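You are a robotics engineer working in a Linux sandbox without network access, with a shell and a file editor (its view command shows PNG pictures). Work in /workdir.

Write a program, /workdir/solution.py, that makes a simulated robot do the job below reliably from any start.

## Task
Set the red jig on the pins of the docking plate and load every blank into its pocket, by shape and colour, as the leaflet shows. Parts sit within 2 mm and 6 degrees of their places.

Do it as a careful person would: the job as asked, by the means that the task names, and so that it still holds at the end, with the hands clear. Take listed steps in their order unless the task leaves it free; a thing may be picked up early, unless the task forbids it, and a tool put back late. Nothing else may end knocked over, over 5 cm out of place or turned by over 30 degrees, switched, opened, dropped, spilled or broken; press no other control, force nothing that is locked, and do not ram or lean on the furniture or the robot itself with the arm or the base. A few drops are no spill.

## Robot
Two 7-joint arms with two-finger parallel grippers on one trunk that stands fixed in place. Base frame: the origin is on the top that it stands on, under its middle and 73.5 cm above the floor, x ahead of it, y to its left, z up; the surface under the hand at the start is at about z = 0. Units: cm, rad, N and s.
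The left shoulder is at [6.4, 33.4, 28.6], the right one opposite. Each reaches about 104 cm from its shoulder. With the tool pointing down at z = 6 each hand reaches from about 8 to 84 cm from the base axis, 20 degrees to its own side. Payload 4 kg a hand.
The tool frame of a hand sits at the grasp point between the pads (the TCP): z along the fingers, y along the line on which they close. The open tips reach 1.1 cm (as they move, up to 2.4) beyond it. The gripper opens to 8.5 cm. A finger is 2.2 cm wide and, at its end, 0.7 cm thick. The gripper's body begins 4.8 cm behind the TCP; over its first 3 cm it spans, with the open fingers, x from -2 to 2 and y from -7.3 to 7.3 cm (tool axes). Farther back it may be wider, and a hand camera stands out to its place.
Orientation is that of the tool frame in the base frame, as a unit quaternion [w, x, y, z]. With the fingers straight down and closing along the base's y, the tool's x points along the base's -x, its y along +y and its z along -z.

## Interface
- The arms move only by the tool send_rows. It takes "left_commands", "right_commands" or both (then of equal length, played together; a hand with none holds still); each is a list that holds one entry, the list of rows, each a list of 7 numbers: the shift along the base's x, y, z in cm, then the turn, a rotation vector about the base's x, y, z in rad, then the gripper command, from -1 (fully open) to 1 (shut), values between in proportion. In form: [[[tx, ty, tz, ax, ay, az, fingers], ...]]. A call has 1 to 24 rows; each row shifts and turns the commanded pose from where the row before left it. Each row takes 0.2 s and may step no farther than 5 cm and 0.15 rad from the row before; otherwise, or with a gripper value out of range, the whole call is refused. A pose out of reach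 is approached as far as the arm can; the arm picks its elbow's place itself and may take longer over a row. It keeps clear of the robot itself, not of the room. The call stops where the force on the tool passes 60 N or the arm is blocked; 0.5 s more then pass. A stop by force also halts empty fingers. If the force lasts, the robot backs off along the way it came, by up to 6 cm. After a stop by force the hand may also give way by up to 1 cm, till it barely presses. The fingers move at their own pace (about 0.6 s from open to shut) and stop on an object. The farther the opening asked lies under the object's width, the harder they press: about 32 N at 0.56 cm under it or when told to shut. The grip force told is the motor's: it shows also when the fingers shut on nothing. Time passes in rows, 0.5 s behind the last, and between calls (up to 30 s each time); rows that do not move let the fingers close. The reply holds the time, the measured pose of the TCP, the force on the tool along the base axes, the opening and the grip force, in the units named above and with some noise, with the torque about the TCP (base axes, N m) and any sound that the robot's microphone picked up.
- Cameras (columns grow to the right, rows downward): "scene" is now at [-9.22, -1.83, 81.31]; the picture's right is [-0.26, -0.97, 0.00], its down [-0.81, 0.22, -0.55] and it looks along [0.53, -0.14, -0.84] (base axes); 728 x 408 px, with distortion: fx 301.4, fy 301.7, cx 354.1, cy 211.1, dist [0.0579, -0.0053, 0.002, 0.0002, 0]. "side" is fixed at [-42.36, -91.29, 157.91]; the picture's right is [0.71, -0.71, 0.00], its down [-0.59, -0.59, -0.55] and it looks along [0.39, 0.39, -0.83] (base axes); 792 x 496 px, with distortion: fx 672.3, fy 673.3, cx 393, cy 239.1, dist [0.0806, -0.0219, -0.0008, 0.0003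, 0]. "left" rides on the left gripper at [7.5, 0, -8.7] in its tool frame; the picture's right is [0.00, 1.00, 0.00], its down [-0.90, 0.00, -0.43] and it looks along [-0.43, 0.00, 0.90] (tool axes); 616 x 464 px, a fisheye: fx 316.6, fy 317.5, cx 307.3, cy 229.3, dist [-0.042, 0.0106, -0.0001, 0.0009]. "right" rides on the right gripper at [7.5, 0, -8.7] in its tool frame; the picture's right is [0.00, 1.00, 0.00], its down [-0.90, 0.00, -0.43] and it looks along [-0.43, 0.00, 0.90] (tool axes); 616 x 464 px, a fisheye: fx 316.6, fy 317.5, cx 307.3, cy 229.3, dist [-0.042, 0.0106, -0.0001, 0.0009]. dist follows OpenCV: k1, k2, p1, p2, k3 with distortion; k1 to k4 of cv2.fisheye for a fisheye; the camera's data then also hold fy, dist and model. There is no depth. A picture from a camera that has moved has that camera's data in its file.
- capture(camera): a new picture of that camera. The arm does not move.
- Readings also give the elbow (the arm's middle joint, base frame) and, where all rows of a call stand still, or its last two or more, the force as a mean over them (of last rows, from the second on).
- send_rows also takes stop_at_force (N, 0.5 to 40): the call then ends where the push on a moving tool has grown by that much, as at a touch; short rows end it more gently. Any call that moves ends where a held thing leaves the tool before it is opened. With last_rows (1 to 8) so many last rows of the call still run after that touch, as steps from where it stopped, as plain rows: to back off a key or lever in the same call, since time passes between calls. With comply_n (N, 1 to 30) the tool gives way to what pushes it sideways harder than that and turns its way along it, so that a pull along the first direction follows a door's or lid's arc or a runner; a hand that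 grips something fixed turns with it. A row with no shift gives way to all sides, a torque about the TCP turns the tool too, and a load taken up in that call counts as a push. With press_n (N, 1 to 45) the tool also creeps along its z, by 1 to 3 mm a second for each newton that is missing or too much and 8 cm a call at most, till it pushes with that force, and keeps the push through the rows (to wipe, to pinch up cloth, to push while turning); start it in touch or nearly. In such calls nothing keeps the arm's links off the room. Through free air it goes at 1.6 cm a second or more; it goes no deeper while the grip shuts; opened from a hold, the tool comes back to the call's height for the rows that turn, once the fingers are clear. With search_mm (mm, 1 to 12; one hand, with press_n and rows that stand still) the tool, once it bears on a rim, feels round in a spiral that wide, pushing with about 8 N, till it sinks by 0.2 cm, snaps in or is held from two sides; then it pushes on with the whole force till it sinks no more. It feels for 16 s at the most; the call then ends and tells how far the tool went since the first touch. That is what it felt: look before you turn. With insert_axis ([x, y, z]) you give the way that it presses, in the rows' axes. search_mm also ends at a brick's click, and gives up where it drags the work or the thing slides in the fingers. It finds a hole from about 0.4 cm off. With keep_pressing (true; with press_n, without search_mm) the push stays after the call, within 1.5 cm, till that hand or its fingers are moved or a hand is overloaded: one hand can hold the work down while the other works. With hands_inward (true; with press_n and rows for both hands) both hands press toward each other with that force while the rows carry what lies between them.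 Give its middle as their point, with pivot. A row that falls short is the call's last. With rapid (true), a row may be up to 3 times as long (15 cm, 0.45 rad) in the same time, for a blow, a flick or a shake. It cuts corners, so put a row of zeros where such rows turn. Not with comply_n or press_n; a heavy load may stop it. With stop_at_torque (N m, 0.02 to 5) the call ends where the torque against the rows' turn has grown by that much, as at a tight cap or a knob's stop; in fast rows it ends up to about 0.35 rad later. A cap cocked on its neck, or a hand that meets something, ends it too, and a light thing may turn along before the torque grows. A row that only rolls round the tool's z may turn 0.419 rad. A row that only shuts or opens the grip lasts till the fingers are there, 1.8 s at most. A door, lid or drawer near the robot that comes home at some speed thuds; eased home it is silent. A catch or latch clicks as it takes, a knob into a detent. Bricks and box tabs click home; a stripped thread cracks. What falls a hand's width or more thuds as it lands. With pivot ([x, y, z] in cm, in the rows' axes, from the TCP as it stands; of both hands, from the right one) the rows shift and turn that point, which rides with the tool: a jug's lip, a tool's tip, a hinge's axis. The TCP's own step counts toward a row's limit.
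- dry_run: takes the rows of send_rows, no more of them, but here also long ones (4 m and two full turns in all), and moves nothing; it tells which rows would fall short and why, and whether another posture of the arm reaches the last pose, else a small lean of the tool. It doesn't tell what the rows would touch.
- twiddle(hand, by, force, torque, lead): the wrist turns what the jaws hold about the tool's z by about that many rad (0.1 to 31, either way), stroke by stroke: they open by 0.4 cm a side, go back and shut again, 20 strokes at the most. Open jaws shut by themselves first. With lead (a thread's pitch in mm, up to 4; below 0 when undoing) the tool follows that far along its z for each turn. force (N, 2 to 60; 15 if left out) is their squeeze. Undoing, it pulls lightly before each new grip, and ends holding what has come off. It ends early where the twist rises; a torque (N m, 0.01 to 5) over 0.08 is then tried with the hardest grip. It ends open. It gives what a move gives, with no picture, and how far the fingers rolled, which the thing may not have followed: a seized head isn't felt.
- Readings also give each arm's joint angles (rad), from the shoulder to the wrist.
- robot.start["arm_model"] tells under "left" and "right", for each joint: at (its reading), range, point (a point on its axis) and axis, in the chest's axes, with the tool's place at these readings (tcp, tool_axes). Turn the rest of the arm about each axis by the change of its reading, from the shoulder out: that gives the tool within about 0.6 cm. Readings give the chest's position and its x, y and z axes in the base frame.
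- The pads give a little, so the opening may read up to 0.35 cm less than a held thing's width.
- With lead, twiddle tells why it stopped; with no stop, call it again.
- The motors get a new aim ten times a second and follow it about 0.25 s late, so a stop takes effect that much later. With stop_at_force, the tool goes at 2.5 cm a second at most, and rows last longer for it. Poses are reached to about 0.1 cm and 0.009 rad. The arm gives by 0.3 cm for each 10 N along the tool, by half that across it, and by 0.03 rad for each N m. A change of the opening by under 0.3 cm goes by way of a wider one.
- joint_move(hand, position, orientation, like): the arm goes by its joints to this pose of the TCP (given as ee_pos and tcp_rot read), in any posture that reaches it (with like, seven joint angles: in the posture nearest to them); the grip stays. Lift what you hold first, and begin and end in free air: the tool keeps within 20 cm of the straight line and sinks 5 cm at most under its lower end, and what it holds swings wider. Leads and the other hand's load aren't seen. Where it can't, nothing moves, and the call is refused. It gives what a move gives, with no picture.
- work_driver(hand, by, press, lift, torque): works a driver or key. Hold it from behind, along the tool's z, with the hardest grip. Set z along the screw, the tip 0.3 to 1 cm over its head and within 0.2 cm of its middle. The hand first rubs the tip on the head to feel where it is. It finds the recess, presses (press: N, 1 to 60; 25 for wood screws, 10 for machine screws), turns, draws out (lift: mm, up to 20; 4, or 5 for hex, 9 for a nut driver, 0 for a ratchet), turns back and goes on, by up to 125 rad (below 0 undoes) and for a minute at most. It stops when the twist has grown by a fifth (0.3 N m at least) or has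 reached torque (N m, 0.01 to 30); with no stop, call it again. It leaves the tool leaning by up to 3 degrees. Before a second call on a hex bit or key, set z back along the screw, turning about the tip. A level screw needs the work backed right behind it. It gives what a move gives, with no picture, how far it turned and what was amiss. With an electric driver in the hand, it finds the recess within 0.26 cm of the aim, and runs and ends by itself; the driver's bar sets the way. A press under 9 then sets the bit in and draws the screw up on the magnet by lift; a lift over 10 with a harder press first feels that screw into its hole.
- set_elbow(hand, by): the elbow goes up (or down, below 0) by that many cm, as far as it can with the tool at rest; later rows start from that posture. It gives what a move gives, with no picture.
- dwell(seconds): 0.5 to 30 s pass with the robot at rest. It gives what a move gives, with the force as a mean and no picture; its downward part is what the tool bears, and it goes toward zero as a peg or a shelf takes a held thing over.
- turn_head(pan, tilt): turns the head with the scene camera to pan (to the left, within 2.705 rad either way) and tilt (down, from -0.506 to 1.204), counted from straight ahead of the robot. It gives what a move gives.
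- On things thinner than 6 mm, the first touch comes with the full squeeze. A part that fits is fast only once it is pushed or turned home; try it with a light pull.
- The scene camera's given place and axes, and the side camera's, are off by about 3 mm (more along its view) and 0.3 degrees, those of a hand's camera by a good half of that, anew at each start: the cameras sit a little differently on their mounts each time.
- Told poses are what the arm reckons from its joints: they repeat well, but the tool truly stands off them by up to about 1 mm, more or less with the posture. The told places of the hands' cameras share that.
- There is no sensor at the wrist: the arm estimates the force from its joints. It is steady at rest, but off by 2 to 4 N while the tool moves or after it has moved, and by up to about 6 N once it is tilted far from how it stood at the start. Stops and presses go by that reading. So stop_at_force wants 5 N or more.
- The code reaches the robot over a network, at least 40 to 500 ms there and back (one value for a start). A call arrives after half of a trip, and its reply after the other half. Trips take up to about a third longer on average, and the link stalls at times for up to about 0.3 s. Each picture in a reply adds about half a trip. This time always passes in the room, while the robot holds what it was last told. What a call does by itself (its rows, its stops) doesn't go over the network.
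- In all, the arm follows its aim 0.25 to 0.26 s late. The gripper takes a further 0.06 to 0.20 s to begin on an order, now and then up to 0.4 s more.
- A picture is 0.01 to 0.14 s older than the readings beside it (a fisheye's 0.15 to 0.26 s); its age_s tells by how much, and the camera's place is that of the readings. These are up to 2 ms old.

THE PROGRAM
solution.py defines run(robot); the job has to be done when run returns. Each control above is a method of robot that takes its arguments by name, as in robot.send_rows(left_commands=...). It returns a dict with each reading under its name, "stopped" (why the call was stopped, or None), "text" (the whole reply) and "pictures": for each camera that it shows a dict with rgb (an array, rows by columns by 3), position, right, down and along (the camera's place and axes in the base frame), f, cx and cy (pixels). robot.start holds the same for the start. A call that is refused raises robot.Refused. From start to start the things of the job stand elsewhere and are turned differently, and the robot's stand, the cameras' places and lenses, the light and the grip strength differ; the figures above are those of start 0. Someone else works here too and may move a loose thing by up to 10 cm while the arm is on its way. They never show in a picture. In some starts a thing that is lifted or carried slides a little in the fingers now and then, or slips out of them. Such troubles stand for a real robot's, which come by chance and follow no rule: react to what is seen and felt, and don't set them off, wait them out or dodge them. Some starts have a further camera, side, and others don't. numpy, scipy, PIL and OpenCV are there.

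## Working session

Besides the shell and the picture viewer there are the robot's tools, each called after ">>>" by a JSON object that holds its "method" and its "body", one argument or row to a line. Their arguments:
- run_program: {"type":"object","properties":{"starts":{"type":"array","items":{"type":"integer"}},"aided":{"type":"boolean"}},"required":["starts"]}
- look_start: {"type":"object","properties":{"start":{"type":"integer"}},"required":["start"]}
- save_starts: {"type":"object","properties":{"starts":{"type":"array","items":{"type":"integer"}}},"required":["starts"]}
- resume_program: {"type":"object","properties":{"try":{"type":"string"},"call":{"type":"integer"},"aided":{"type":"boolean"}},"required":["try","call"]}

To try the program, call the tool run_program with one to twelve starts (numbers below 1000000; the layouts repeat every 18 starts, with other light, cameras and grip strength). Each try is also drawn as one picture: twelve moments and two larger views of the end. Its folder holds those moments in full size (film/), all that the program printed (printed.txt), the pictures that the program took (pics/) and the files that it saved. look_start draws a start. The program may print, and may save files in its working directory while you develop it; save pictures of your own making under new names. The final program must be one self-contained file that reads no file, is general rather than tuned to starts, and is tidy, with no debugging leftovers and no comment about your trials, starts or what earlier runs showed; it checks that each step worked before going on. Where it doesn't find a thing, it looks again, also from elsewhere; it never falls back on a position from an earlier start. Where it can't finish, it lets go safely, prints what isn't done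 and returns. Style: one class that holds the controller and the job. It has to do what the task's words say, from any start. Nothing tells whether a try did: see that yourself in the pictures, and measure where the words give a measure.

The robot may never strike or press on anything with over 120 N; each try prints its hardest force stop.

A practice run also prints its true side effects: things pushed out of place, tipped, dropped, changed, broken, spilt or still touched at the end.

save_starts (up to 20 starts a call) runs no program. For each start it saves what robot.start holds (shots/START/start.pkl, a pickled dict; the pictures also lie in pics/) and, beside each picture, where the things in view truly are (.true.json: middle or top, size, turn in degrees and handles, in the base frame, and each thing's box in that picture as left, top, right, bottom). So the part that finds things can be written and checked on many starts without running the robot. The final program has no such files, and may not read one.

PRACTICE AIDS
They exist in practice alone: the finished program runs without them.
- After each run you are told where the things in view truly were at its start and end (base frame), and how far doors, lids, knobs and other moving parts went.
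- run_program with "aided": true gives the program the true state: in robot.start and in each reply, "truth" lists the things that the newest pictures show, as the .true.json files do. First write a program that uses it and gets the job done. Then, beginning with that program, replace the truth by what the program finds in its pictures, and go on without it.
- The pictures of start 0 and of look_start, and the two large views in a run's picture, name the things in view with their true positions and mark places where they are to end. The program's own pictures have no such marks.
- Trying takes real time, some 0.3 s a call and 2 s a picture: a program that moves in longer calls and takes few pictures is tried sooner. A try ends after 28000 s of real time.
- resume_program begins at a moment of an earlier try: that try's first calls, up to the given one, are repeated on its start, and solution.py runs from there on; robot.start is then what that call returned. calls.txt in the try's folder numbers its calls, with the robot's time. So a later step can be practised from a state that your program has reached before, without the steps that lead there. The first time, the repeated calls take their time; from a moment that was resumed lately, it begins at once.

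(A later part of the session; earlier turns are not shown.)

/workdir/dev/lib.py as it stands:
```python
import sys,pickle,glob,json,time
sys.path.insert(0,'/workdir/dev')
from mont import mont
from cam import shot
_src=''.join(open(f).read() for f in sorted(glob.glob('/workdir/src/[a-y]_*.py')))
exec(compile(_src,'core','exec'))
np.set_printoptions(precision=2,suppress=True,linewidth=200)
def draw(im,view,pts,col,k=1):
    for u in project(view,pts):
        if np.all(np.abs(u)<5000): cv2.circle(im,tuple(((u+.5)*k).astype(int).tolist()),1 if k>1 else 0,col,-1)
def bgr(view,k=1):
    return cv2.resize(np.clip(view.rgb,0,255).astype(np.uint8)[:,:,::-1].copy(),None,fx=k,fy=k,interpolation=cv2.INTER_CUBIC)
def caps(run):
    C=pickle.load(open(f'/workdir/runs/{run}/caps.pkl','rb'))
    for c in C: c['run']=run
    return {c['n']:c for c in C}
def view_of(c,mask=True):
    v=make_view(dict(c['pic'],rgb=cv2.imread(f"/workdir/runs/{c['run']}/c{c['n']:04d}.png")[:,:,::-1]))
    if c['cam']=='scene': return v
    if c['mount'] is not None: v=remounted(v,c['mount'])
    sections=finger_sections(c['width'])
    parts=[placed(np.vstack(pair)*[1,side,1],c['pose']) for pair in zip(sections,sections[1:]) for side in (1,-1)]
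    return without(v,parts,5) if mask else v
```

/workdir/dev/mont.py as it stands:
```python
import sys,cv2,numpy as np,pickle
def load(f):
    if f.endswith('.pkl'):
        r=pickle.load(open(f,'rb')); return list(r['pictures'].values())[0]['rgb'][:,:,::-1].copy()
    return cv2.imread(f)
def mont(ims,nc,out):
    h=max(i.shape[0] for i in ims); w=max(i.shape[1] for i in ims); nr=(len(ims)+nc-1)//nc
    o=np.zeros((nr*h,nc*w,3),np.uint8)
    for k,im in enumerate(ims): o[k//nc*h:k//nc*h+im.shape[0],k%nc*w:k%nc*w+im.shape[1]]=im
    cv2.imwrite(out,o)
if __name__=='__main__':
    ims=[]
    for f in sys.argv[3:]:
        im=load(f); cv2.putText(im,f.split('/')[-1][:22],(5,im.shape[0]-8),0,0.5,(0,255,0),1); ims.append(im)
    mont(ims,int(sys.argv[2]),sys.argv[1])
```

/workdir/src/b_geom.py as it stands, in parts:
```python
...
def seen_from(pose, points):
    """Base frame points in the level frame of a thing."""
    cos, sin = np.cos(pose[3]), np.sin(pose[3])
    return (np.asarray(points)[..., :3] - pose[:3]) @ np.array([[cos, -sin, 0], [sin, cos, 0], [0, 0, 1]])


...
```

```bash
cd /workdir && grep -n -B9 -A7 "grip on the white piece missed" runs/009_start5/printed.txt | cut -c1-260; echo ......; grep -n -B14 -A24 "doesn't seem to sit right" runs/009_start5/printed.txt | cut -c1-260
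```

```text
82-PLAN ('white', 'right', 0.5, 2.6, array([ 37.3 , -37.71,   0.7 ,   2.95,   0.  ,   0.  ]), array([44.13,  3.08,  1.9 , -1.57,  0.  ,  0.  ]), 'TRUE-est [0.1  0.01 0.  ] yaw -0.3 tilt 0')
83-  [78] t170/271 take/follow/move/send  r 17 [ 37.229 -37.7     5.1     2.951   0.004   0.004] w 3.81 F [-0.6, 0.9, -0.7] q [ 0.1  0.4  0.3  2.3 -0.3  0.5  0.3]  
84-  [79] capture right _run_code/bring/take/observe/capture
85-MAP beech(42,-22)0.89 blue(42,-28)0.89 white(37,-38)0.87 yellow(31,-36)0.83 beech(45,-14)0.85 gold(22,-10)0.87 blue(49,-20)0.85 gold(32,-10)0.84 yellow(16,-11)0.82 black(30,-24)0.71 beech(16,-34)0.83 black(24,-32)0.81
86-PLAN ('white', 'right', -2.2, 2.6, array([ 37.26, -37.62,   0.7 ,   2.96,   0.  ,   0.  ]), array([44.13,  3.08,  1.9 , -1.57,  0.  ,  0.  ]), 'TRUE-est [ 0.14 -0.08  0.  ] yaw -0.4 tilt 0')
87-  [81] t175/279 take/grip/move/send  r 11 [ 37.251 -37.61    0.71    2.963  -0.004  -0.004] w 3.81 F [-1.9, 0.4, 0.7] q [ 0.   0.6  0.2  2.3 -0.4  0.3  0.4]  
88-  [82] t176/281 take/grip/set_fingers/send  r 2 [ 37.231 -37.61    0.69    2.963  -0.004  -0.004] w 0.0 F [-1.7, 0.5, 0.7] q [ 0.   0.6  0.2  2.3 -0.4  0.3  0.4]  
89-  [83] t178/283 take/grip/set_fingers/send  r 2 [ 37.231 -37.61    0.69    2.963  -0.004  -0.004] w 3.81 F [-1.6, 0.6, 0.8] q [ 0.   0.6  0.2  2.3 -0.4  0.3  0.4]  
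90-  [84] t180/285 take/grip/move/send  r 3 [ 37.249 -37.636   5.18    2.955   0.002   0.004] w 3.81 F [0.6, 1.2, 0.0] q [ 0.1  0.4  0.3  2.3 -0.3  0.5  0.3]  
91:Trying again: the grip on the white piece missed.
92-PLAN ('white', 'right', -2.2, 2.6, array([ 37.26, -37.62,   0.7 ,   2.96,   0.  ,   0.  ]), array([44.13,  3.08,  1.9 , -1.57,  0.  ,  0.  ]), 'TRUE-est [ 0.14 -0.08  0.  ] yaw -0.4 tilt 0')
93-  [86] t182/288 take/follow/move/send  r 5 [ 37.211 -37.608   5.12    2.955   0.001  -0.008] w 3.81 F [-0.2, 0.9, 0.5] q [ 0.1  0.4  0.3  2.3 -0.3  0.5  0.3]  
94-  [87] capture right _run_code/bring/take/observe/capture
95-MAP white(43,-41)0.94 beech(42,-22)0.89 blue(42,-28)0.89 yellow(31,-36)0.83 beech(45,-14)0.85 gold(22,-10)0.87 blue(49,-20)0.85 gold(32,-10)0.84 yellow(16,-11)0.82 black(30,-24)0.71 beech(16,-34)0.83 black(24,-32)0.81
96-PLAN ('white', 'right', 0.3, 2.6, array([ 43.37, -40.77,   0.7 ,   3.  ,   0.  ,   0.  ]), array([44.13,  3.08,  1.9 , -1.57,  0.  ,  0.  ]), 'TRUE-est [ 0.13 -0.13  0.  ] yaw 0.1 tilt 0')
97-  [89] t185/294 take/follow/move/send  r 6 [ 43.38  -40.785   5.11    3.002  -0.002  -0.   ] w 3.81 F [-0.8, 1.0, -1.5] q [ 0.   0.5  0.3  2.1 -0.3  0.6  0.4]  
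98-  [90] capture right _run_code/bring/take/observe/capture
......
312-MAP beech(16,-34)0.86
313-PLAN ('beech', 'right', 6.2, 2.6, array([ 14.81, -33.53,   1.24,   3.14,   0.  ,  -0.52]), array([27.73,  4.15,  2.44,  1.57,  0.  , -0.52]), 'TRUE-est [ 0.24 -0.16 -0.  ] yaw 0.3 tilt 0')
314-  [254] t536/1051 take/grip/move/send  r 11 [ 14.862 -33.554   1.253   3.139  -0.001  -0.52 ] w 3.81 F [-2.2, 0.1, -0.1] q [ 0.   0.7  0.   2.5 -0.   0.5  0.1]  
315-  [255] t538/1052 take/grip/set_fingers/send  r 2 [ 14.872 -33.554   1.263   3.139  -0.001  -0.52 ] w 2.6 F [-2.0, 0.3, -0.1] q [ 0.   0.7  0.   2.5 -0.   0.5  0.1]  
316-  [256] t542/1060 grip/follow/move/send  r 18 [27.699  4.137  4.757  1.572 -0.    -0.515] w 2.6 F [-1.2, -0.9, -0.4] q [ 0.6  0.6 -0.2  2.3 -2.   0.3 -0.4]  
317-  [257] capture right _run_code/bring/put/aim/capture
318-AIM 14 beech jig [ 0.075  0.038 -0.011  0.   ] 52 0.81 blank [-0.043 -0.063 -0.047  0.001] 76 0.93 TRUE-est [-0.1  -0.25  0.  ] yaw -0.1 tilt 0
319-  [258] t546/1071 put/lower/move/send  r 11 [27.847  4.285  2.787  1.566  0.004 -0.524] w 2.6 F [-2.2, 1.0, -0.6] q [ 0.7  0.6 -0.1  2.3 -2.1  0.4 -0.2] stopped in row 11 (right hand): the force on the tool changed by as much as was asked; the commanded po
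320-LOWER 0.29 [-0.02  0.2 ]
321-  [259] t563/1191 _run_code/bring/put/send  r 2 [27.896  4.449  2.362  1.553 -0.003 -0.502] w 2.6 F [-6.9, -5.3, 10.4] q [ 0.7  0.6 -0.1  2.3 -2.1  0.4 -0.3]  time_s: 563.1
322-  [260] t565/1203 put/release/set_fingers/send  r 2 [27.896  4.409  2.372  1.553 -0.003 -0.502] w 3.28 F [-1.6, 0.0, 0.1] q [ 0.7  0.6 -0.1  2.3 -2.1  0.4 -0.3]  
323-  [261] t568/1206 put/release/move/send  r 8 [28.156  2.518  5.997  1.554 -0.013 -0.506] w 3.28 F [-0.9, 0.1, -0.4] q [ 0.6  0.5 -0.2  2.4 -1.9  0.3 -0.4]  
324-  [262] capture right _run_module_as_main/_run_code/bring/check_placed/capture
325-SEAT 14 beech False 1.00 55 [ 0.09  0.24  0.   -0.    0.    0.  ] TRUE-est [ 0.07  0.1  -0.  ] yaw 0.0 tilt 0
326:Trying again: the beech piece doesn't seem to sit right.
327-  [263] t570/1211 find_astray/rise/move/send  r 5 [28.068  2.526  8.986  1.553 -0.008 -0.505] w 3.28 F [-0.1, 0.1, 0.2] q [ 0.4  0.4 -0.4  2.3 -1.4  0.2 -1. ]  
328-  [264] t572/1213 bring/find_astray/set_fingers/send  r 2 [28.078  2.516  8.986  1.553 -0.008 -0.505] w 8.51 F [-0.2, 0.1, 0.3] q [ 0.4  0.4 -0.4  2.3 -1.4  0.2 -1. ]  
329-  [266] t576/1217 travel/follow/move/send  r 11 [27.722  2.984 12.06   2.382 -0.002 -0.001] w 8.51 F [-0.9, 0.8, 0.1] q [ 1.2  0.5  0.2  1.9 -0.1  0.8 -1.7]  
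330-  [267] capture right bring/find_astray/look_round/look_at/capture
331-  [269] t581/1225 travel/follow/move/send  r 17 [27.659  2.964 12.02  -2.099  0.004 -0.   ] w 8.51 F [-0.7, 0.3, 1.1] q [ 0.8  0.5 -0.3  1.8  0.2  0.8 -0.1]  
332-  [270] capture right bring/find_astray/look_round/look_at/capture
333-  [272] t586/1233 travel/follow/move/send  r 17 [27.745  2.949 12.05  -0.301  0.    -0.002] w 8.51 F [-0.8, 0.4, -0.1] q [ 0.5  0.6 -0.7  1.8  0.5  0.9  1.4]  
334-  [273] capture right bring/find_astray/look_round/look_at/capture
335-SEAT 14 beech True 0.99 104 [ 0.01  0.08  0.06 -0.01  0.04  0.  ] TRUE-est [ 0.07  0.1  -0.  ] yaw 0.0 tilt 0
336-ASTRAY [] [35.93  5.98  1.8   4.71  0.    0.  ]
337-  [274] t588/1238 look_round/look_at/travel/raise_elbow set_elbow r 0 [27.709  2.975 12.02  -0.303 -0.002 -0.   ] w 8.51 F [-1.0, 0.4, -0.3] q [ 0.8  0.5 -0.4  1.8  0.2  0.9  1.6]  
338-  [276] t591/1241 travel/follow/move/send  r 7 [35.971  5.895 14.89  -0.413  0.002  0.   ] w 8.51 F [-0.5, 1.2, 0.3] q [ 0.7  0.6 -0.4  1.6  0.2  1.   1.6]  
339-  [277] capture right _run_code/inspect/look_round/look_at/capture
340-  [279] t596/1249 travel/follow/move/send  r 17 [36.007  6.045 14.81  -2.219 -0.008  0.002] w 8.51 F [0.1, 2.3, 0.1] q [ 1.   0.6  0.1  1.6 -0.1  1.   0.1]  
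341-  [280] capture right _run_code/inspect/look_round/look_at/capture
342-  [282] t601/1258 travel/follow/move/send  r 17 [35.892  6.033 14.79   2.271  0.004 -0.   ] w 8.51 F [-1.9, 1.1, 0.3] q [ 1.3  0.6  0.6  1.6 -0.4  1.1 -1.5]  
343-  [283] capture right _run_code/inspect/look_round/look_at/capture
344-SEAT 0 white True 0.97 135 [-0.04  0.03 -0.04 -0.    0.   -0.01] TRUE-est [ 0.07  0.02 -0.  ] yaw 0.0 tilt 0
345-SEAT 1 white True 0.97 149 [-0.04  0.02 -0.03  0.   -0.   -0.  ] TRUE-est [ 0.07  0.02 -0.  ] yaw 0.0 tilt 0
346-SEAT 2 white True 0.97 134 [-0.04  0.02 -0.01 -0.    0.03 -0.01] TRUE-est [ 0.07  0.02 -0.  ] yaw 0.0 tilt 0
347-SEAT 3 white True 1.00 116 [-0.04  0.03 -0.02 -0.    0.03  0.  ] TRUE-est [ 0.07  0.02 -0.  ] yaw 0.0 tilt 0
348-SEAT 4 blue True 0.96 107 [-0.05 -0.01  0.04  0.01 -0.02  0.  ] TRUE-est [ 0.07  0.02 -0.  ] yaw 0.0 tilt 0
349-SEAT 5 yellow True 0.99 103 [ 0.01  0.08 -0.05 -0.   -0.02 -0.03] TRUE-est [ 0.07  0.02 -0.  ] yaw 0.0 tilt 0
350-SEAT 6 yellow True 0.99 111 [-0.03  0.06 -0.02  0.   -0.    0.03] TRUE-est [ 0.07  0.02 -0.  ] yaw 0.0 tilt 0
```

```bash
cd /workdir && for s in 5 16 9; do echo "=== $s"; grep -E "^(AIM|LOWER|SEAT|CALIB|PLATE|FIXT)" runs/009_start$s/printed.txt | cut -c1-170 | awk '{ if ($1=="LOWER") printf " | %s", $2; else if ($1=="SEAT") printf " | S %s %s %s %s\n", $2,$4,$5,$6; else printf "%s", $0; if ($1=="CALIB"||$1=="PLATE"||$1=="FIXTURES") print "" }' | cut -c1-230 | head -22; done
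```

```text
=== 5
FIXTURES [36.58  6.14  0.8  -1.57  0.    0.  ] [53.58 11.67  0.   -1.6   0.    0.  ]
CALIB left [-0.0622  0.0997 -0.1604  0.0006  0.0003  0.001 ] [32.714 38.656  1.     2.263  0.     0.   ] TRUE-est [-0.01 -0.06  0.  ] yaw 0.3 tilt 0
PLATE [36.071  6.034  0.8   -1.568  0.     0.   ] [53.06 11.58  0.   -1.59  0.    0.  ]
AIM jig [ 0.096  0.03   0.527 -3.136 -0.    -0.001] TRUE-est [-0.05 -0.11  0.01] yaw -0.1 tilt 0 | 0.06CALIB right [0.2337 0.1961 0.1101 0.0045 0.0028 0.    ] [35.928  5.979  1.8    4.712  0.     0.   ] TRUE-est [0.07 0.02 0.  ] y
AIM 0 white jig [-0.011 -0.042 -0.009 -0.   ] 219 0.94 blank [ 0.032 -0.095 -0.     0.002] 63 0.91 TRUE-est [ 0.02  0.   -0.07] yaw 0.7 tilt 0 | 0.05 | S 0 True 0.93 56
AIM 1 white jig [-0.013 -0.018 -0.001  0.   ] 314 0.98 blank [-0.047 -0.077 -0.006  0.002] 66 0.92 TRUE-est [ 0.    0.09 -0.05] yaw 1.1 tilt 0 | 0.03 | S 1 True 1.00 60
AIM 2 white jig [-0.023  0.017 -0.006  0.001] 284 0.98 blank [ 0.094  0.076  0.016 -0.   ] 65 0.94 TRUE-est [0.01 0.14 0.03] yaw -0.6 tilt 1 | 0.02 | S 2 True 0.98 59
AIM 3 white jig [-0.038 -0.032 -0.036  0.001] 240 0.96 blank [ 0.078  0.163 -0.012 -0.001] 62 0.91 TRUE-est [-0.06  0.19  0.02] yaw -0.0 tilt 0 | 0.04 | S 3 True 1.00 60
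AIM 4 blue jig [ 0.03  -0.014 -0.029  0.002] 325 0.97 blank [ 0.004 -0.048 -0.029 -0.003] 56 0.80 TRUE-est [0.06 0.03 0.03] yaw 0.4 tilt 0 | 0.47 | S 4 True 0.98 47
AIM 5 yellow jig [-0.065  0.004  0.026  0.   ] 165 0.96 blank [-0.011 -0.207 -0.014  0.001] 71 1.00 TRUE-est [-0.06 -0.05 -0.01] yaw -0.2 tilt 0 | 0.01 | S 5 True 0.96 46
AIM 6 yellow jig [ 0.042 -0.036  0.004  0.002] 212 0.92 blank [-0.002 -0.032 -0.017  0.001] 53 0.73 TRUE-est [-0.03  0.02  0.03] yaw -0.3 tilt 0 | -0.02 | S 6 True 0.94 45
AIM 7 blue jig [-0.04   0.011 -0.063 -0.002] 211 0.99 blank [-0.093 -0.113 -0.006 -0.   ] 55 0.77 TRUE-est [-0.02 -0.01 -0.03] yaw -0.3 tilt 0 | 0.06 | S 7 True 0.81 39
AIM 8 gold jig [-0.017  0.     0.044 -0.   ] 131 0.82 blank [-0.113 -0.097 -0.014  0.   ] 58 0.76 TRUE-est [ 0.02  0.06 -0.07] yaw 7.2 tilt 0 | -0.03 | S 8 True 1.00 48
AIM 9 black jig [-0.05  -0.009  0.06  -0.003] 169 0.92 blank [-0.098 -0.048 -0.007 -0.   ] 69 0.93 TRUE-est [0.17 0.07 0.03] yaw 4.2 tilt 0 | -0.05 | S 9 True 0.77 37
AIM 10 gold jig [-0.034  0.011 -0.007 -0.003] 163 0.95 blank [-0.144 -0.069 -0.014 -0.   ] 60 0.85 TRUE-est [ 0.01  0.1  -0.01] yaw 4.2 tilt 1 | 0.05 | S 10 True 0.98 47
AIM 11 black jig [-0.091  0.034 -0.025 -0.002] 165 0.92 blank [-0.073 -0.039 -0.007 -0.   ] 51 0.68 TRUE-est [0.09 0.06 0.04] yaw -6.1 tilt 1 | 0.04 | S 11 True 0.92 44
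AIM 12 beech jig [-0.032 -0.064  0.01  -0.001] 90 0.92 blank [-0.013  0.158  0.016 -0.002] 54 0.74 TRUE-est [-0.03  0.18  0.08] yaw -0.2 tilt 0 | 0.55 | S 12 True 1.00 55
AIM 13 beech jig [ 0.013 -0.045  0.019  0.   ] 99 0.98 blank [ 0.062 -0.104 -0.005 -0.005] 68 0.96 TRUE-est [-0.05 -0.1  -0.01] yaw 0.0 tilt 0 | 0.40 | S 13 True 1.00 55
AIM 14 beech jig [ 0.075  0.038 -0.011  0.   ] 52 0.81 blank [-0.043 -0.063 -0.047  0.001] 76 0.93 TRUE-est [-0.1  -0.25  0.  ] yaw -0.1 tilt 0 | 0.29 | S 14 False 1.00 55
 | S 14 True 0.99 104
 | S 0 True 0.97 135
 | S 1 True 0.97 149
=== 16
FIXTURES [36.66  6.79  0.8  -1.57  0.    0.  ] [57.16  5.64  0.   -1.57  0.    0.  ]
CALIB left [-0.0852 -0.0434  0.095  -0.0043 -0.0015  0.0009] [30.13  47.746  1.     3.093  0.     0.   ] TRUE-est [-0.13 -0.05  0.  ] yaw -0.2 tilt 0
PLATE [36.025  5.944  0.8   -1.574  0.     0.   ] [56.51  4.63  0.   -1.57  0.    0.  ]
AIM jig [ 0.01  -0.039  0.49  -3.14  -0.001  0.005] TRUE-est [-0.07  0.04  0.01] yaw -0.1 tilt 0 | -0.01CALIB right [ 0.1921 -0.0583  0.1693 -0.0057  0.0017  0.0004] [36.175  6.118  1.8    4.71   0.     0.   ] TRUE-est [-0.17 -0.1
AIM 0 white jig [-0.048  0.03   0.017 -0.001] 197 0.84 blank [0.06  0.084 0.035 0.001] 71 1.00 TRUE-est [-0.05 -0.16  0.02] yaw 0.3 tilt 1 | 0.01 | S 0 True 1.00 60
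AIM 1 white jig [-0.006 -0.006  0.003 -0.001] 298 0.92 blank [-0.108  0.085  0.016 -0.003] 71 0.96 TRUE-est [-0.09 -0.07  0.03] yaw 0.1 tilt 0 | 0.02 | S 1 True 1.00 60
AIM 2 white jig [ 0.017  0.016 -0.003 -0.001] 268 0.91 blank [ 0.05  -0.098  0.033 -0.001] 70 1.00 TRUE-est [-0.11 -0.11  0.02] yaw -0.5 tilt 0 | 0.02 | S 2 True 1.00 60
AIM 3 white jig [-0.047 -0.003 -0.011  0.   ] 149 0.99 blank [ 0.113 -0.159  0.001  0.002] 91 0.99 TRUE-est [ 0.01 -0.05 -0.01] yaw 0.7 tilt 1 | 0.03 | S 3 True 1.00 60
AIM 4 blue jig [-0.018 -0.046  0.04  -0.002] 326 0.97 blank [-0.03   0.129 -0.01  -0.005] 58 0.82 TRUE-est [ 0.09 -0.07  0.05] yaw 0.1 tilt 1 | 0.38 | S 4 True 0.94 45
AIM 5 yellow jig [-0.028  0.039 -0.014 -0.001] 262 0.92 blank [-0.165  0.133  0.004  0.001] 54 0.74 TRUE-est [ 0.11  0.12 -0.01] yaw -0.0 tilt 0 | 0.47 | S 5 True 0.98 41
AIM 6 yellow jig [ 0.017  0.009 -0.019  0.   ] 220 0.97 blank [-0.038  0.124 -0.025 -0.002] 63 0.86 TRUE-est [ 0.08 -0.08  0.06] yaw -0.6 tilt 1 | 0.44 | S 6 True 1.00 48
AIM 7 blue jig [ 0.045  0.021 -0.046  0.   ] 153 0.97 blank [-0.131 -0.002 -0.031 -0.001] 56 0.77 TRUE-est [-0.07  0.02 -0.  ] yaw 0.3 tilt 0 | 0.49 | S 7 True 0.94 45
AIM 8 gold jig [-0.074  0.017  0.008 -0.   ] 282 0.99 blank [-0.099  0.056 -0.013 -0.   ] 62 0.89 TRUE-est [ 0.03  0.01 -0.01] yaw 7.1 tilt 1 | -0.04 | S 8 True 1.00 48
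AIM 9 black jig [-0.051  0.017 -0.003 -0.   ] 277 0.99 blank [-0.097  0.117  0.011  0.   ] 51 0.73 TRUE-est [0.04 0.01 0.06] yaw 4.1 tilt 1 | 0.02 | S 9 True 0.81 39
AIM 10 gold jig [-0.04   0.053  0.005 -0.   ] 248 0.98 blank [-0.12   0.105 -0.01   0.   ] 66 0.93 TRUE-est [ 0.01 -0.07  0.06] yaw -6.4 tilt 1 | -0.03 | S 10 True 1.00 48
AIM 11 black jig [-0.004  0.056 -0.022 -0.001] 87 0.98 blank [-0.047  0.139  0.002 -0.   ] 50 0.66 TRUE-est [ 0.02 -0.25 -0.01] yaw 3.8 tilt 0 | 0.04 | S 11 True 0.88 42
AIM 12 beech jig [-0.061  0.02  -0.014  0.001] 104 0.90 blank [-0.001 -0.02  -0.056 -0.002] 67 0.94 TRUE-est [-0.11 -0.2  -0.04] yaw -0.1 tilt 1 | -0.03 | S 12 True 0.96 53
AIM 13 beech jig [ 0.032 -0.031 -0.007 -0.001] 96 0.87 blank [0.085 0.08  0.032 0.003] 45 0.68 TRUE-est [-0.1  -0.16  0.05] yaw -0.0 tilt 1 | 0.03 | S 13 True 1.00 55
AIM 14 beech jig [-0.023  0.049  0.011  0.002] 90 0.98 blank [-0.289  0.039  0.014  0.001] 78 0.95 TRUE-est [-0.06  0.11 -0.01] yaw 0.2 tilt 0 | 0.01 | S 14 True 0.87 48
 | S 0 True 1.00 143
 | S 1 True 1.00 153
 | S 2 True 0.99 137
=== 9
FIXTURES [ 27.06 -24.07   0.8   -1.57   0.     0.  ] [ 46.06 -15.24   0.    -1.68   0.     0.  ]
CALIB left [-0.1168  0.0414  0.141  -0.0027  0.0009  0.0003] [23.959  8.774  1.     5.193  0.     0.   ] TRUE-est [0.04 0.03 0.  ] yaw 0.4 tilt 0
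PLATE [ 25.998 -24.011   0.8    -1.573   0.      0.   ] [ 45.05 -15.3    0.    -1.69   0.     0.  ]
AIM jig [ 0.094 -0.027  0.432 -3.138 -0.005 -0.004] TRUE-est [-0.02 -0.07 -0.04] yaw 0.2 tilt 0 | 0.04CALIB right [ 0.0733  0.0575  0.089  -0.0047  0.001   0.0004] [ 26.064 -23.944   1.8     4.712   0.      0.   ] TRUE-est [-0.06 
AIM 0 white jig [ 0.005 -0.064  0.028 -0.   ] 212 0.92 blank [-0.083  0.019 -0.045 -0.006] 46 0.61 TRUE-est [-0.   -0.17 -0.4 ] yaw 0.2 tilt 1 | 0.96 | S 0 True 1.00 60
AIM 1 white jig [ 0.026 -0.059  0.026 -0.   ] 317 0.99 blank [-0.     0.084 -0.025  0.   ] 56 0.80 TRUE-est [-0.04 -0.08  0.01] yaw 0.0 tilt 1 | -0.06 | S 1 True 0.98 59
AIM 2 white jig [ 0.008 -0.05   0.011 -0.   ] 289 1.00 blank [ 0.158 -0.077 -0.045 -0.   ] 68 0.93 TRUE-est [-0.04  0.1  -0.03] yaw -0.9 tilt 1 | -0.04 | S 2 True 0.95 57
 | 0.50AIM 3 white jig [ 0.015 -0.062  0.032 -0.   ] 227 0.97 blank [ 0.036 -0.054 -0.009 -0.001] 65 0.92 TRUE-est [-0.03  0.06  0.03] yaw 1.2 tilt 0 | -0.03 | S 3 True 1.00 60
AIM 4 blue jig [ 0.036 -0.016  0.016 -0.   ] 336 0.99 blank [-0.04   0.144 -0.013  0.   ] 57 0.80 TRUE-est [ 0.01 -0.1   0.06] yaw 0.1 tilt 0 | -0.04 | S 4 True 0.98 47
AIM 5 yellow jig [-0.001 -0.007 -0.001  0.001] 180 0.97 blank [-0.04  -0.013  0.022 -0.001] 71 1.00 TRUE-est [-0.1  -0.05 -0.  ] yaw 0.1 tilt 1 | 0.05 | S 5 True 0.98 47
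AIM 7 blue jig [ 0.01   0.036 -0.005  0.001] 337 1.00 blank [-0.103 -0.016  0.018 -0.001] 58 0.81 TRUE-est [-0.14 -0.07 -0.01] yaw -0.2 tilt 0 | 0.03 | S 7 True 0.83 40
AIM 8 gold jig [-0.072  0.01   0.016  0.001] 243 0.98 blank [-0.1    0.099 -0.005 -0.   ] 28 0.42 TRUE-est [ 0.06 -0.08 -0.28] yaw -7.1 tilt 1 | 0.28 | S 8 True 1.00 48
AIM 9 black jig [-0.064  0.042  0.016  0.001] 211 0.95 blank [-0.061  0.105 -0.035  0.   ] 63 0.81 TRUE-est [ 0.11 -0.07 -0.01] yaw -5.0 tilt 0 | -0.06 | S 9 True 0.85 41
AIM 10 gold jig [-0.044  0.035  0.022 -0.002] 197 0.98 blank [-0.063  0.008  0.006 -0.   ] 52 0.88 TRUE-est [-0.14 -0.06  0.01] yaw -0.8 tilt 1 | 0.38 | S 10 True 1.00 48
AIM 11 black jig [-0.008  0.059  0.003 -0.001] 200 0.94 blank [-0.099  0.026 -0.06  -0.   ] 71 0.89 TRUE-est [ 0.09  0.01 -0.03] yaw -6.0 tilt 1 | -0.07 | S 11 True 0.85 41
```

```bash
cd /workdir && for s in 5 16 9; do ls -l --time-style=full-iso runs/009_start$s | sed -n '2,4p;$p'; done; ls -l --time-style=full-iso solution.py; nproc; free -g | head -2; grep -n -B3 -A8 -E "^AIM (0|8) " runs/009_start9/printed.txt | cut -c1-250; grep -B1 -A1 "bring/put/send" runs/009_start{5,16,9}/printed.txt | grep -v release | cut -c1-200
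```

```text
-rw-r--r-- 1 agent agent  392021 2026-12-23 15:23:02.904961822 +0000 c0010.png
-rw-r--r-- 1 agent agent  389373 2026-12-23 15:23:10.692962195 +0000 c0013.png
-rw-r--r-- 1 agent agent  404088 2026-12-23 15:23:18.556962571 +0000 c0016.png
-rw-r--r-- 1 agent agent   76314 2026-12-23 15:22:16.965408907 +0000 solution.py
-rw-r--r-- 1 agent agent  419898 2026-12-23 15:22:38.424960652 +0000 c0005.png
-rw-r--r-- 1 agent agent  421031 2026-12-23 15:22:46.520961039 +0000 c0008.png
-rw-r--r-- 1 agent agent  426717 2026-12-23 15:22:53.768961385 +0000 c0011.png
-rw-r--r-- 1 agent agent   76314 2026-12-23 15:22:17.297447652 +0000 solution.py
-rw-r--r-- 1 agent agent  420733 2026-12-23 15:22:27.016960107 +0000 c0003.png
-rw-r--r-- 1 agent agent  414327 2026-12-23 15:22:34.336960457 +0000 c0006.png
-rw-r--r-- 1 agent agent  423628 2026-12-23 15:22:40.420960747 +0000 c0009.png
-rw-r--r-- 1 agent agent   76314 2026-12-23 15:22:17.755564865 +0000 solution.py
-rw-r--r-- 1 agent agent 76314 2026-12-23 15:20:50.281686999 +0000 solution.py
2
               total        used        free      shared  buff/cache   available
Mem:               3           0           3           0           0           3
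49-  [50] t96/162 take/grip/set_fingers/send  r 2 [ 29.124 -62.057   0.65   -2.471  -0.003  -0.001] w 2.59 F [1.1, -1.0, 1.0] q [-1.   0.6 -0.1  2.1  0.2  0.4  1.4]  
50-  [51] t100/170 grip/follow/move/send  r 20 [ 34.1   -15.343   4.15   -1.574  -0.      0.003] w 2.59 F [-0.5, -0.4, 0.7] q [ 0.4  0.5 -0.3  2.2  0.3  0.5  0.7]  
51-  [52] capture right _run_code/bring/put/aim/capture
52:AIM 0 white jig [ 0.005 -0.064  0.028 -0.   ] 212 0.92 blank [-0.083  0.019 -0.045 -0.006] 46 0.61 TRUE-est [-0.   -0.17 -0.4 ] yaw 0.2 tilt 1
53-  [53] t103/178 put/lower/move/send  r 11 [ 34.2   -15.44    2.88   -1.565   0.      0.   ] w 2.59 F [-1.2, -0.8, 1.8] q [ 0.4  0.5 -0.2  2.2  0.3  0.4  0.7] stopped in row 9 (right hand): the force on the tool changed by as much as was asked; the
54-LOWER 0.96 [-0.06 -0.03]
55-  [54] t107/188 _run_code/bring/put/send  r 2 [ 34.217 -15.244   2.23   -1.574  -0.001  -0.018] w 2.59 F [-0.1, -0.8, 2.2] q [ 0.4  0.6 -0.2  2.2  0.3  0.4  0.7] stopped in row 2 (right hand): it sank and bears again, or is held from two sides; th
56-  [55] t109/191 put/release/set_fingers/send  r 2 [ 34.217 -15.244   2.22   -1.574  -0.001  -0.018] w 3.33 F [0.2, -0.8, 1.1] q [ 0.4  0.6 -0.2  2.2  0.3  0.4  0.7]  
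57-  [56] t111/193 put/release/move/send  r 7 [ 34.257 -15.184   6.61   -1.574  -0.001  -0.018] w 3.33 F [-1.1, -0.2, 0.7] q [ 0.4  0.5 -0.3  2.2  0.3  0.6  0.7]  
58-  [57] capture right _run_module_as_main/_run_code/bring/check_placed/capture
59-SEAT 0 white True 1.00 60 [ 0.02 -0.05  0.    0.    0.    0.  ] TRUE-est [-0.07 -0.15 -0.  ] yaw 0.0 tilt 0
60-PLAN ('white', 'right', 0.6, 2.6, array([ 39.17, -46.5 ,   0.7 ,  -1.5 ,   0.  ,   0.  ]), array([ 34.26, -21.05,   1.9 ,  -1.57,   0.  ,   0.  ]), 'TRUE-est [ 0.03 -0.1   0.  ] yaw -1.0 tilt 0')
--
438-  [383] t662/1172 grip/follow/move/send  r 24 [ 24.818 -16.381   5.594  -3.14   -0.004  -0.17 ] w 2.81 F [-0.5, -0.9, 0.9] q [ 0.   0.5 -0.7  2.3  0.4  0.6 -1.1]  
439-  [384] t664/1175 grip/follow/move/send  r 5 [ 22.234 -15.221   4.285  -3.14   -0.004  -0.172] w 2.81 F [0.7, 0.4, 0.0] q [ 0.2  0.5 -0.7  2.4  0.4  0.5 -1.2]  
440-  [385] capture right _run_code/bring/put/aim/capture
441:AIM 8 gold jig [-0.072  0.01   0.016  0.001] 243 0.98 blank [-0.1    0.099 -0.005 -0.   ] 28 0.42 TRUE-est [ 0.06 -0.08 -0.28] yaw -7.1 tilt 1
442-  [386] t667/1185 put/lower/move/send  r 11 [ 22.018 -15.32    2.403  -3.14   -0.     -0.166] w 2.81 F [0.4, 0.3, 1.6] q [ 0.2  0.6 -0.6  2.4  0.5  0.4 -1.2] stopped in row 10 (right hand): the force on the tool changed by as much as was asked; t
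443-LOWER 0.28 [0.04 0.02]
444-  [387] t673/1205 _run_code/bring/put/send  r 2 [ 21.942 -15.265   2.399  -3.133   0.009  -0.156] w 2.81 F [0.4, 0.1, 1.6] q [ 0.3  0.6 -0.6  2.4  0.5  0.4 -1.3] stopped in row 2 (right hand): it sank and bears again, or is held from two sides; t
445-  [388] t674/1208 put/release/set_fingers/send  r 2 [ 21.932 -15.265   2.389  -3.133   0.009  -0.156] w 3.51 F [0.3, 0.1, 0.9] q [ 0.3  0.6 -0.6  2.4  0.5  0.4 -1.3]  
446-  [389] t676/1210 put/release/move/send  r 7 [ 22.642 -15.255   6.689  -3.133   0.009  -0.156] w 3.51 F [0.7, -0.3, 0.5] q [ 0.1  0.5 -0.7  2.3  0.4  0.6 -1.1]  
447-  [390] capture right _run_module_as_main/_run_code/bring/check_placed/capture
448-SEAT 8 gold True 1.00 48 [-0.05  0.05  0.    0.    0.    0.  ] TRUE-est [-0.17 -0.06 -0.  ] yaw -6.0 tilt 0
449-  [391] t679/1216 bring/take/choose/raise_elbow set_elbow r 0 [ 22.632 -15.265   6.679  -3.133   0.009  -0.156] w 3.51 F [0.4, -0.1, -0.2] q [ 0.5  0.4 -0.3  2.3  0.   0.6 -0.7]  
runs/009_start5/printed.txt-LOWER 0.47 [-0.02  0.02]
runs/009_start5/printed.txt:  [130] t280/496 _run_code/bring/put/send  r 2 [39.676 14.59   1.88  -0.501  0.014  0.01 ] w 2.79 F [-3.4, 12.4, 5.3] q [ 0.7  1.  -0.6  1.3  0.5  1.   1.3]  time_s: 280.4
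--
runs/009_start5/printed.txt-LOWER 0.55 [0.03 0.13]
runs/009_start5/printed.txt:  [233] t483/890 _run_code/bring/put/send  r 2 [27.907 14.01   1.92  -1.578 -0.001 -0.013] w 2.6 F [-0.9, 0.8, 0.0] q [ 0.9  0.8 -0.3  1.6  0.3  0.8  0.1] stopped in row 2 
--
runs/009_start5/printed.txt-LOWER 0.40 [-0.    0.03]
runs/009_start5/printed.txt:  [246] t523/1017 _run_code/bring/put/send  r 2 [27.886  9.23   1.891 -1.564 -0.01   0.021] w 2.6 F [-7.8, 13.1, 6.5] q [ 0.9  0.8 -0.3  1.8  0.4  0.7  0.2]  time_s: 522.6
--
runs/009_start5/printed.txt-LOWER 0.29 [-0.02  0.2 ]
runs/009_start5/printed.txt:  [259] t563/1191 _run_code/bring/put/send  r 2 [27.896  4.449  2.362  1.553 -0.003 -0.502] w 2.6 F [-6.9, -5.3, 10.4] q [ 0.7  0.6 -0.1  2.3 -2.1  0.4 -0.3]  time_s: 563.1
--
runs/009_start16/printed.txt-LOWER 0.38 [-0.07  0.04]
runs/009_start16/printed.txt:  [125] t215/395 _run_code/bring/put/send  r 2 [39.61  14.844  2.021 -0.512 -0.023 -0.008] w 2.8 F [-0.5, -0.5, 4.1] q [ 0.7  1.  -0.7  1.3 -2.5 -1.1 -1.9] stopped in row 
--
runs/009_start16/printed.txt-LOWER 0.47 [-0.04 -0.03]
runs/009_start16/printed.txt:  [152] t256/494 _run_code/bring/put/send  r 2 [39.918  8.96   2.1    0.527  0.015 -0.16 ] w 2.8 F [-9.0, 8.8, 6.9] q [ 0.5  0.9 -0.6  1.7 -2.3 -0.7 -1.1]  time_s: 256.1
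--
runs/009_start16/printed.txt-LOWER 0.44 [-0.01  0.03]
runs/009_start16/printed.txt:  [167] t298/590 _run_code/bring/put/send  r 2 [39.84   3.05   2.142 -0.526  0.003 -0.165] w 2.8 F [-3.0, 1.7, 4.4] q [ 0.6  0.8 -0.5  1.7 -2.4 -0.8 -2. ]  time_s: 298.1
--
runs/009_start16/printed.txt-LOWER 0.49 [-0.01  0.03]
runs/009_start16/printed.txt:  [186] t327/659 _run_code/bring/put/send  r 2 [39.577 -2.6    2.121 -0.524 -0.025  0.002] w 2.8 F [-0.7, -1.3, 1.9] q [ 0.5  0.8 -0.4  1.8 -2.7 -0.7 -1.6] stopped in row 
--
runs/009_start9/printed.txt-LOWER 0.96 [-0.06 -0.03]
runs/009_start9/printed.txt:  [54] t107/188 _run_code/bring/put/send  r 2 [ 34.217 -15.244   2.23   -1.574  -0.001  -0.018] w 2.59 F [-0.1, -0.8, 2.2] q [ 0.4  0.6 -0.2  2.2  0.3  0.4  0.7] stopped in
--
runs/009_start9/printed.txt-LOWER 0.28 [0.04 0.02]
runs/009_start9/printed.txt:  [387] t673/1205 _run_code/bring/put/send  r 2 [ 21.942 -15.265   2.399  -3.133   0.009  -0.156] w 2.81 F [0.4, 0.1, 1.6] q [ 0.3  0.6 -0.6  2.4  0.5  0.4 -1.3] stopped in
--
runs/009_start9/printed.txt-LOWER 0.38 [ 0.03 -0.01]
runs/009_start9/printed.txt:  [418] t737/1356 _run_code/bring/put/send  l 2 [ 21.755 -27.144   3.011   0.528  -0.025   0.777] w 2.81 F [-0.3, -0.4, 2.2] q [ 0.8  1.1 -0.2  1.3  2.5 -1.  -1. ] stopped 
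```

```bash
cd /workdir && cat dev/layouts.py | head -40; cat dev/mock.py
```

```text
from lib import *
import os
L={}
for s in sorted(map(int,os.listdir('shots'))):
    st=pickle.load(open(f'shots/{s}/start.pkl','rb'))
    class R: start=st
    J=JigLoader(R())
    try: v=J.find_fixtures(); J.find_jig(v)
    except Exception as e: print(s,'ERR',repr(e)); continue
    T=[]
    for f in glob.glob(f'shots/{s}/pics/*.true.json'):
        for t in json.load(open(f))['things']:
            if not any(t['name']==u['name'] and t['centre']==u['centre'] for u in T): T.append(t)
    jig=[t for t in T if t['name']=='red jig'][0]
    n=sum('blank' in t['name'] for t in T)
    print(s,s%18,n,J.plate[:4],J.leaflet[:4],'jig err',J.jig.pose[:2]-jig['centre'][:2],round(np.degrees(wrap(J.jig.pose[3]-np.radians(jig['yaw'])))),sorted({t['name'] for t in T if 'blank' not in t['name']}))
    L[s]=dict(start={k:v for k,v in st.items() if k not in('pictures',)},plate=J.plate,leaflet=J.leaflet,things=T)
pickle.dump(L,open('dev/layouts.pkl','wb'))
"""Kinematic stand-in for the robot: tests planning only."""
from lib import *
import sys,copy
L=pickle.load(open('dev/layouts.pkl','rb'))
class Mock:
    class Refused(Exception): pass
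    def __init__(s,lay,seed):
        s.start=copy.deepcopy(lay['start']); s.r=copy.deepcopy(s.start); s.things=[]; s.held=None; s.rows=0; s.calls=0; s.caps=0
        rng=np.random.default_rng(seed)
        for t in lay['things']:
            kind='jig' if t['name']=='red jig' else t['name'].split()[0]
            s.things.append(SimpleNamespace(kind=kind,pose=pose_of(*t['centre'][:2],1.0 if kind=='jig' else 1.4,np.radians(t['yaw']))))
        s.rng=rng
    def hp(s,h):
        w,*xyz=s.r[h+'_tcp_rot']; A=Rotation.from_quat([*xyz,w]).as_matrix()*[-1,1,-1]
        return pose_from(np.array(s.r[h+'_ee_pos'])-TIP*A[:,2],A)
    def send_rows(s,**k):
        h='left' if 'left_commands' in k else 'right'; rows=k[h+'_commands'][0]; assert 1<=len(rows)<=24; s.rows+=len(rows)+2.5; s.calls+=1
        s.r=dict(s.r,stopped=None)
        for row in rows:
            assert np.linalg.norm(row[:3])<=5 and np.linalg.norm(row[3:6])<=0.15 and -1<=row[6]<=1,row
            w,*xyz=s.r[h+'_tcp_rot']; q=(Rotation.from_rotvec(row[3:6])*Rotation.from_quat([*xyz,w])).as_quat()
            s.r[h+'_tcp_rot']=[q[3],*q[:3]]; s.r[h+'_ee_pos']=list(np.array(s.r[h+'_ee_pos'])+row[:3])
            o=(1-row[6])*4.25; p=s.hp(h)
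            if s.held and s.held[0]==h:
                t=s.held[1]; t.pose=combined(p,s.held[2]); floor=1.0 if t.kind=='jig' else 1.4
                if polygon_gap(PLATE,seen_from(s.job.plate,t.pose))<0: floor=1.8 if t.kind=='jig' else 2.6
                if t.pose[2]<floor-1e-3:
                    s.r[h+'_ee_pos'][2]+=floor-t.pose[2]; t.pose[2]=floor; s.r['stopped']='force'; break
                if o>0.1: s.held=None; s.r[h+'_grip_width']=o
            elif o<0.1:
                t=min(s.things,key=lambda t:np.linalg.norm(t.pose[:2]-p[:2])); s.held=(h,t,combined(inverse(p),t.pose)); s.r[h+'_grip_width']=s.job._plan.width
            else: s.r[h+'_grip_width']=o
        s.r[h+'_elbow']=[0,0,99]
        return s.r
    def dry_run(s,**k): s.calls+=1; return dict(text='ok')
    def set_elbow(s,**k): return s.r
    joint_move=set_elbow
class Job(JigLoader):
    def __init__(s,robot,lay): super().__init__(robot); s.lay=lay; s.log=[]
    def find_fixtures(s): s.plate,s.leaflet=s.lay['plate'],s.lay['leaflet']
    def find_jig(s,v): s.jig=SimpleNamespace(kind='jig',pose=[t for t in s.robot.things if t.kind=='jig'][0].pose.copy())
    def capture(s): s.robot.caps+=1; return s.pose()
    def calibrate(s): s.look_round(s.jig.pose[:3],(16,8,12)); s.mounts[s.hand]=np.zeros(6)
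    def measure_plate(s): s.look_round(s.plate[:3],(15,15))
    def note_blanks(s,p,expected=()):
        c=placed([(2,0,0)],p)[0]
        for t in s.robot.things:
            if t.kind!='jig' and t.pose[2]<1.5 and np.linalg.norm(t.pose[:2]-c[:2])<10+p[2]:
                s.loose=[b for b in s.loose if np.linalg.norm(b.pose[:2]-t.pose[:2])>1]+[SimpleNamespace(kind=t.kind,pose=t.pose.copy(),score=1,pixel=.1)]
    def observe(s,thing):
        v=s.capture()
        if thing.kind=='jig': return thing
        s.note_blanks(v); return min(s.loose,key=lambda b:np.linalg.norm(b.pose[:2]-thing.pose[:2]))
    def grip(s,plan):
        s._plan=plan; s.log.append(f"{plan.kind[:3]}{'' if plan.hand=='right' else 'L'}{'' if plan.place is not None else '*'}:{plan.pick[5]:.2f}/{plan.cost:.0f}".replace(':0.00',':').replace(':-0.00',':')); return super().grip(plan)
    def aim(s,i): s.capture(); return s.load.place
    def sight_jig(s,v,n): return n
    def sits_in_pocket(s,i,v): return any(t.kind==POCKETS[i][0] and apart(t.pose,s.target_of(i))[0]<.1 for t in s.robot.things)
def trial(n,moves=0,seed=0):
    lay=L[n]; R=Mock(lay,seed); J=Job(R,lay); R.job=J; t0=time.time()
    if moves:
        J.find_fixtures(); J.find_jig(0); B=[t for t in R.things if t.kind!='jig']
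        for t in R.rng.choice(B,moves,replace=False):
            for _ in range(50):
                a=R.rng.uniform(0,2*PI); p=t.pose+pose_of(*(R.rng.uniform(4,10)*np.array([np.cos(a),np.sin(a)])),0,R.rng.uniform(-1,1))
                J.loose=[u for u in B if u is not t]
                if J.gaps(placed(regular(12,2.3),raised(p,-1))[None],J.solids()).min()>0.3 and p[0]>3: t.pose=p; break
        J.loose=[]
    J.run()
    print(f'== {n} seed {seed} seated {len(J.seated)} cpu {time.time()-t0:.0f} sim {R.rows*.2:.0f} calls {R.calls} caps {R.caps} surveys {J.surveys}',' '.join(J.log),flush=True)
    return J
if __name__=='__main__':
    moves=int(sys.argv[1]); seed=int(sys.argv[2])
    for n in map(int,sys.argv[3:]): trial(n,moves,seed)
```

```bash
cd /workdir && cat > /tmp/a.py <<'E'
import sys; sys.path.insert(0,'/workdir/dev')
from lib import *
L=pickle.load(open('dev/layouts.pkl','rb'))
P=[]
for n in range(18):
    l=L[n]; B=np.array([t['centre'] for t in l['things'] if 'blank' in t['name']]); r=seen_from(l['plate'],B)
    j=[t for t in l['things'] if t['name']=='red jig'][0]
    print(n,len(B),l['plate'][:2],'X',r[:,0].min().round(),r[:,0].max().round(),'Y',r[:,1].min().round(),r[:,1].max().round(),'base x min',B[:,0].min(),'jig',seen_from(l['plate'],np.array(j['centre']))[:2], 'leaf',seen_from(l['plate'],l['leaflet'][:3])[:2])
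E
python /tmp/a.py
```

```text
0 15 [ 36.63 -12.99] X 15.0 52.0 Y -26.0 23.0 base x min 11.2 jig [-31.42  -7.19] leaf [-2.04 12.51]
1 15 [36.18  6.09] X 1.0 43.0 Y -20.0 17.0 base x min 16.6 jig [-30.91  -5.26] leaf [ 0.75 18.75]
2 15 [35.65  5.9 ] X 12.0 46.0 Y -20.0 28.0 base x min 15.3 jig [-28.92  -7.58] leaf [-6.01 18.26]
3 15 [36.89  5.74] X 4.0 45.0 Y -24.0 15.0 base x min 13.2 jig [-29.36  -0.78] leaf [ 1.25 21.25]
4 15 [35.82 11.37] X 5.0 44.0 Y -23.0 15.0 base x min 13.2 jig [-30.07  -5.93] leaf [-2.76 19.77]
5 15 [36.58  6.14] X 16.0 44.0 Y -21.0 23.0 base x min 15.7 jig [-32.46  -3.84] leaf [-5.51 17.01]
6 15 [35.69  5.93] X 6.0 47.0 Y -30.0 12.0 base x min 5.5 jig [-31.37   2.22] leaf [ 6.25 14.25]
7 15 [36.03  6.08] X 8.0 47.0 Y -24.0 23.0 base x min 12.0 jig [-44.42   2.58] leaf [-2.75 20.  ]
8 15 [35.96 11.14] X 8.0 48.0 Y -21.0 15.0 base x min 14.7 jig [-35.85   4.22] leaf [ 3.5  19.99]
9 15 [ 27.06 -24.07] X 3.0 48.0 Y -27.0 13.0 base x min 0.6 jig [-32.88  -2.93] leaf [-8.76 19.03]
10 15 [36.39  6.39] X 16.0 47.0 Y -22.0 16.0 base x min 14.1 jig [-39.01   0.52] leaf [ 1.74 19.  ]
11 15 [31.58 10.5 ] X 7.0 51.0 Y -25.0 22.0 base x min 6.3 jig [-36.1   0.4] leaf [-2.23 17.24]
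12 15 [30.59 11.12] X 15.0 48.0 Y -28.0 21.0 base x min 2.5 jig [-32.47  -2.83] leaf [-8.73 16.71]
13 15 [35.42  5.82] X 15.0 48.0 Y -29.0 16.0 base x min 6.1 jig [-31.99  -6.49] leaf [ 0.25 18.25]
14 15 [35.67  6.44] X 16.0 47.0 Y -20.0 21.0 base x min 16.2 jig [-42.15   2.28] leaf [ 0.73 18.  ]
15 15 [ 36.13 -14.37] X 6.0 46.0 Y -30.0 17.0 base x min 6.5 jig [-41.08  -4.13] leaf [-2.26 18.76]
16 15 [36.66  6.79] X 10.0 46.0 Y -29.0 26.0 base x min 7.5 jig [-40.94  -6.47] leaf [ 1.24 20.49]
17 15 [36.31  5.67] X 15.0 49.0 Y -27.0 24.0 base x min 9.7 jig [-29.63  -6.71] leaf [-6.25 19.  ]
```

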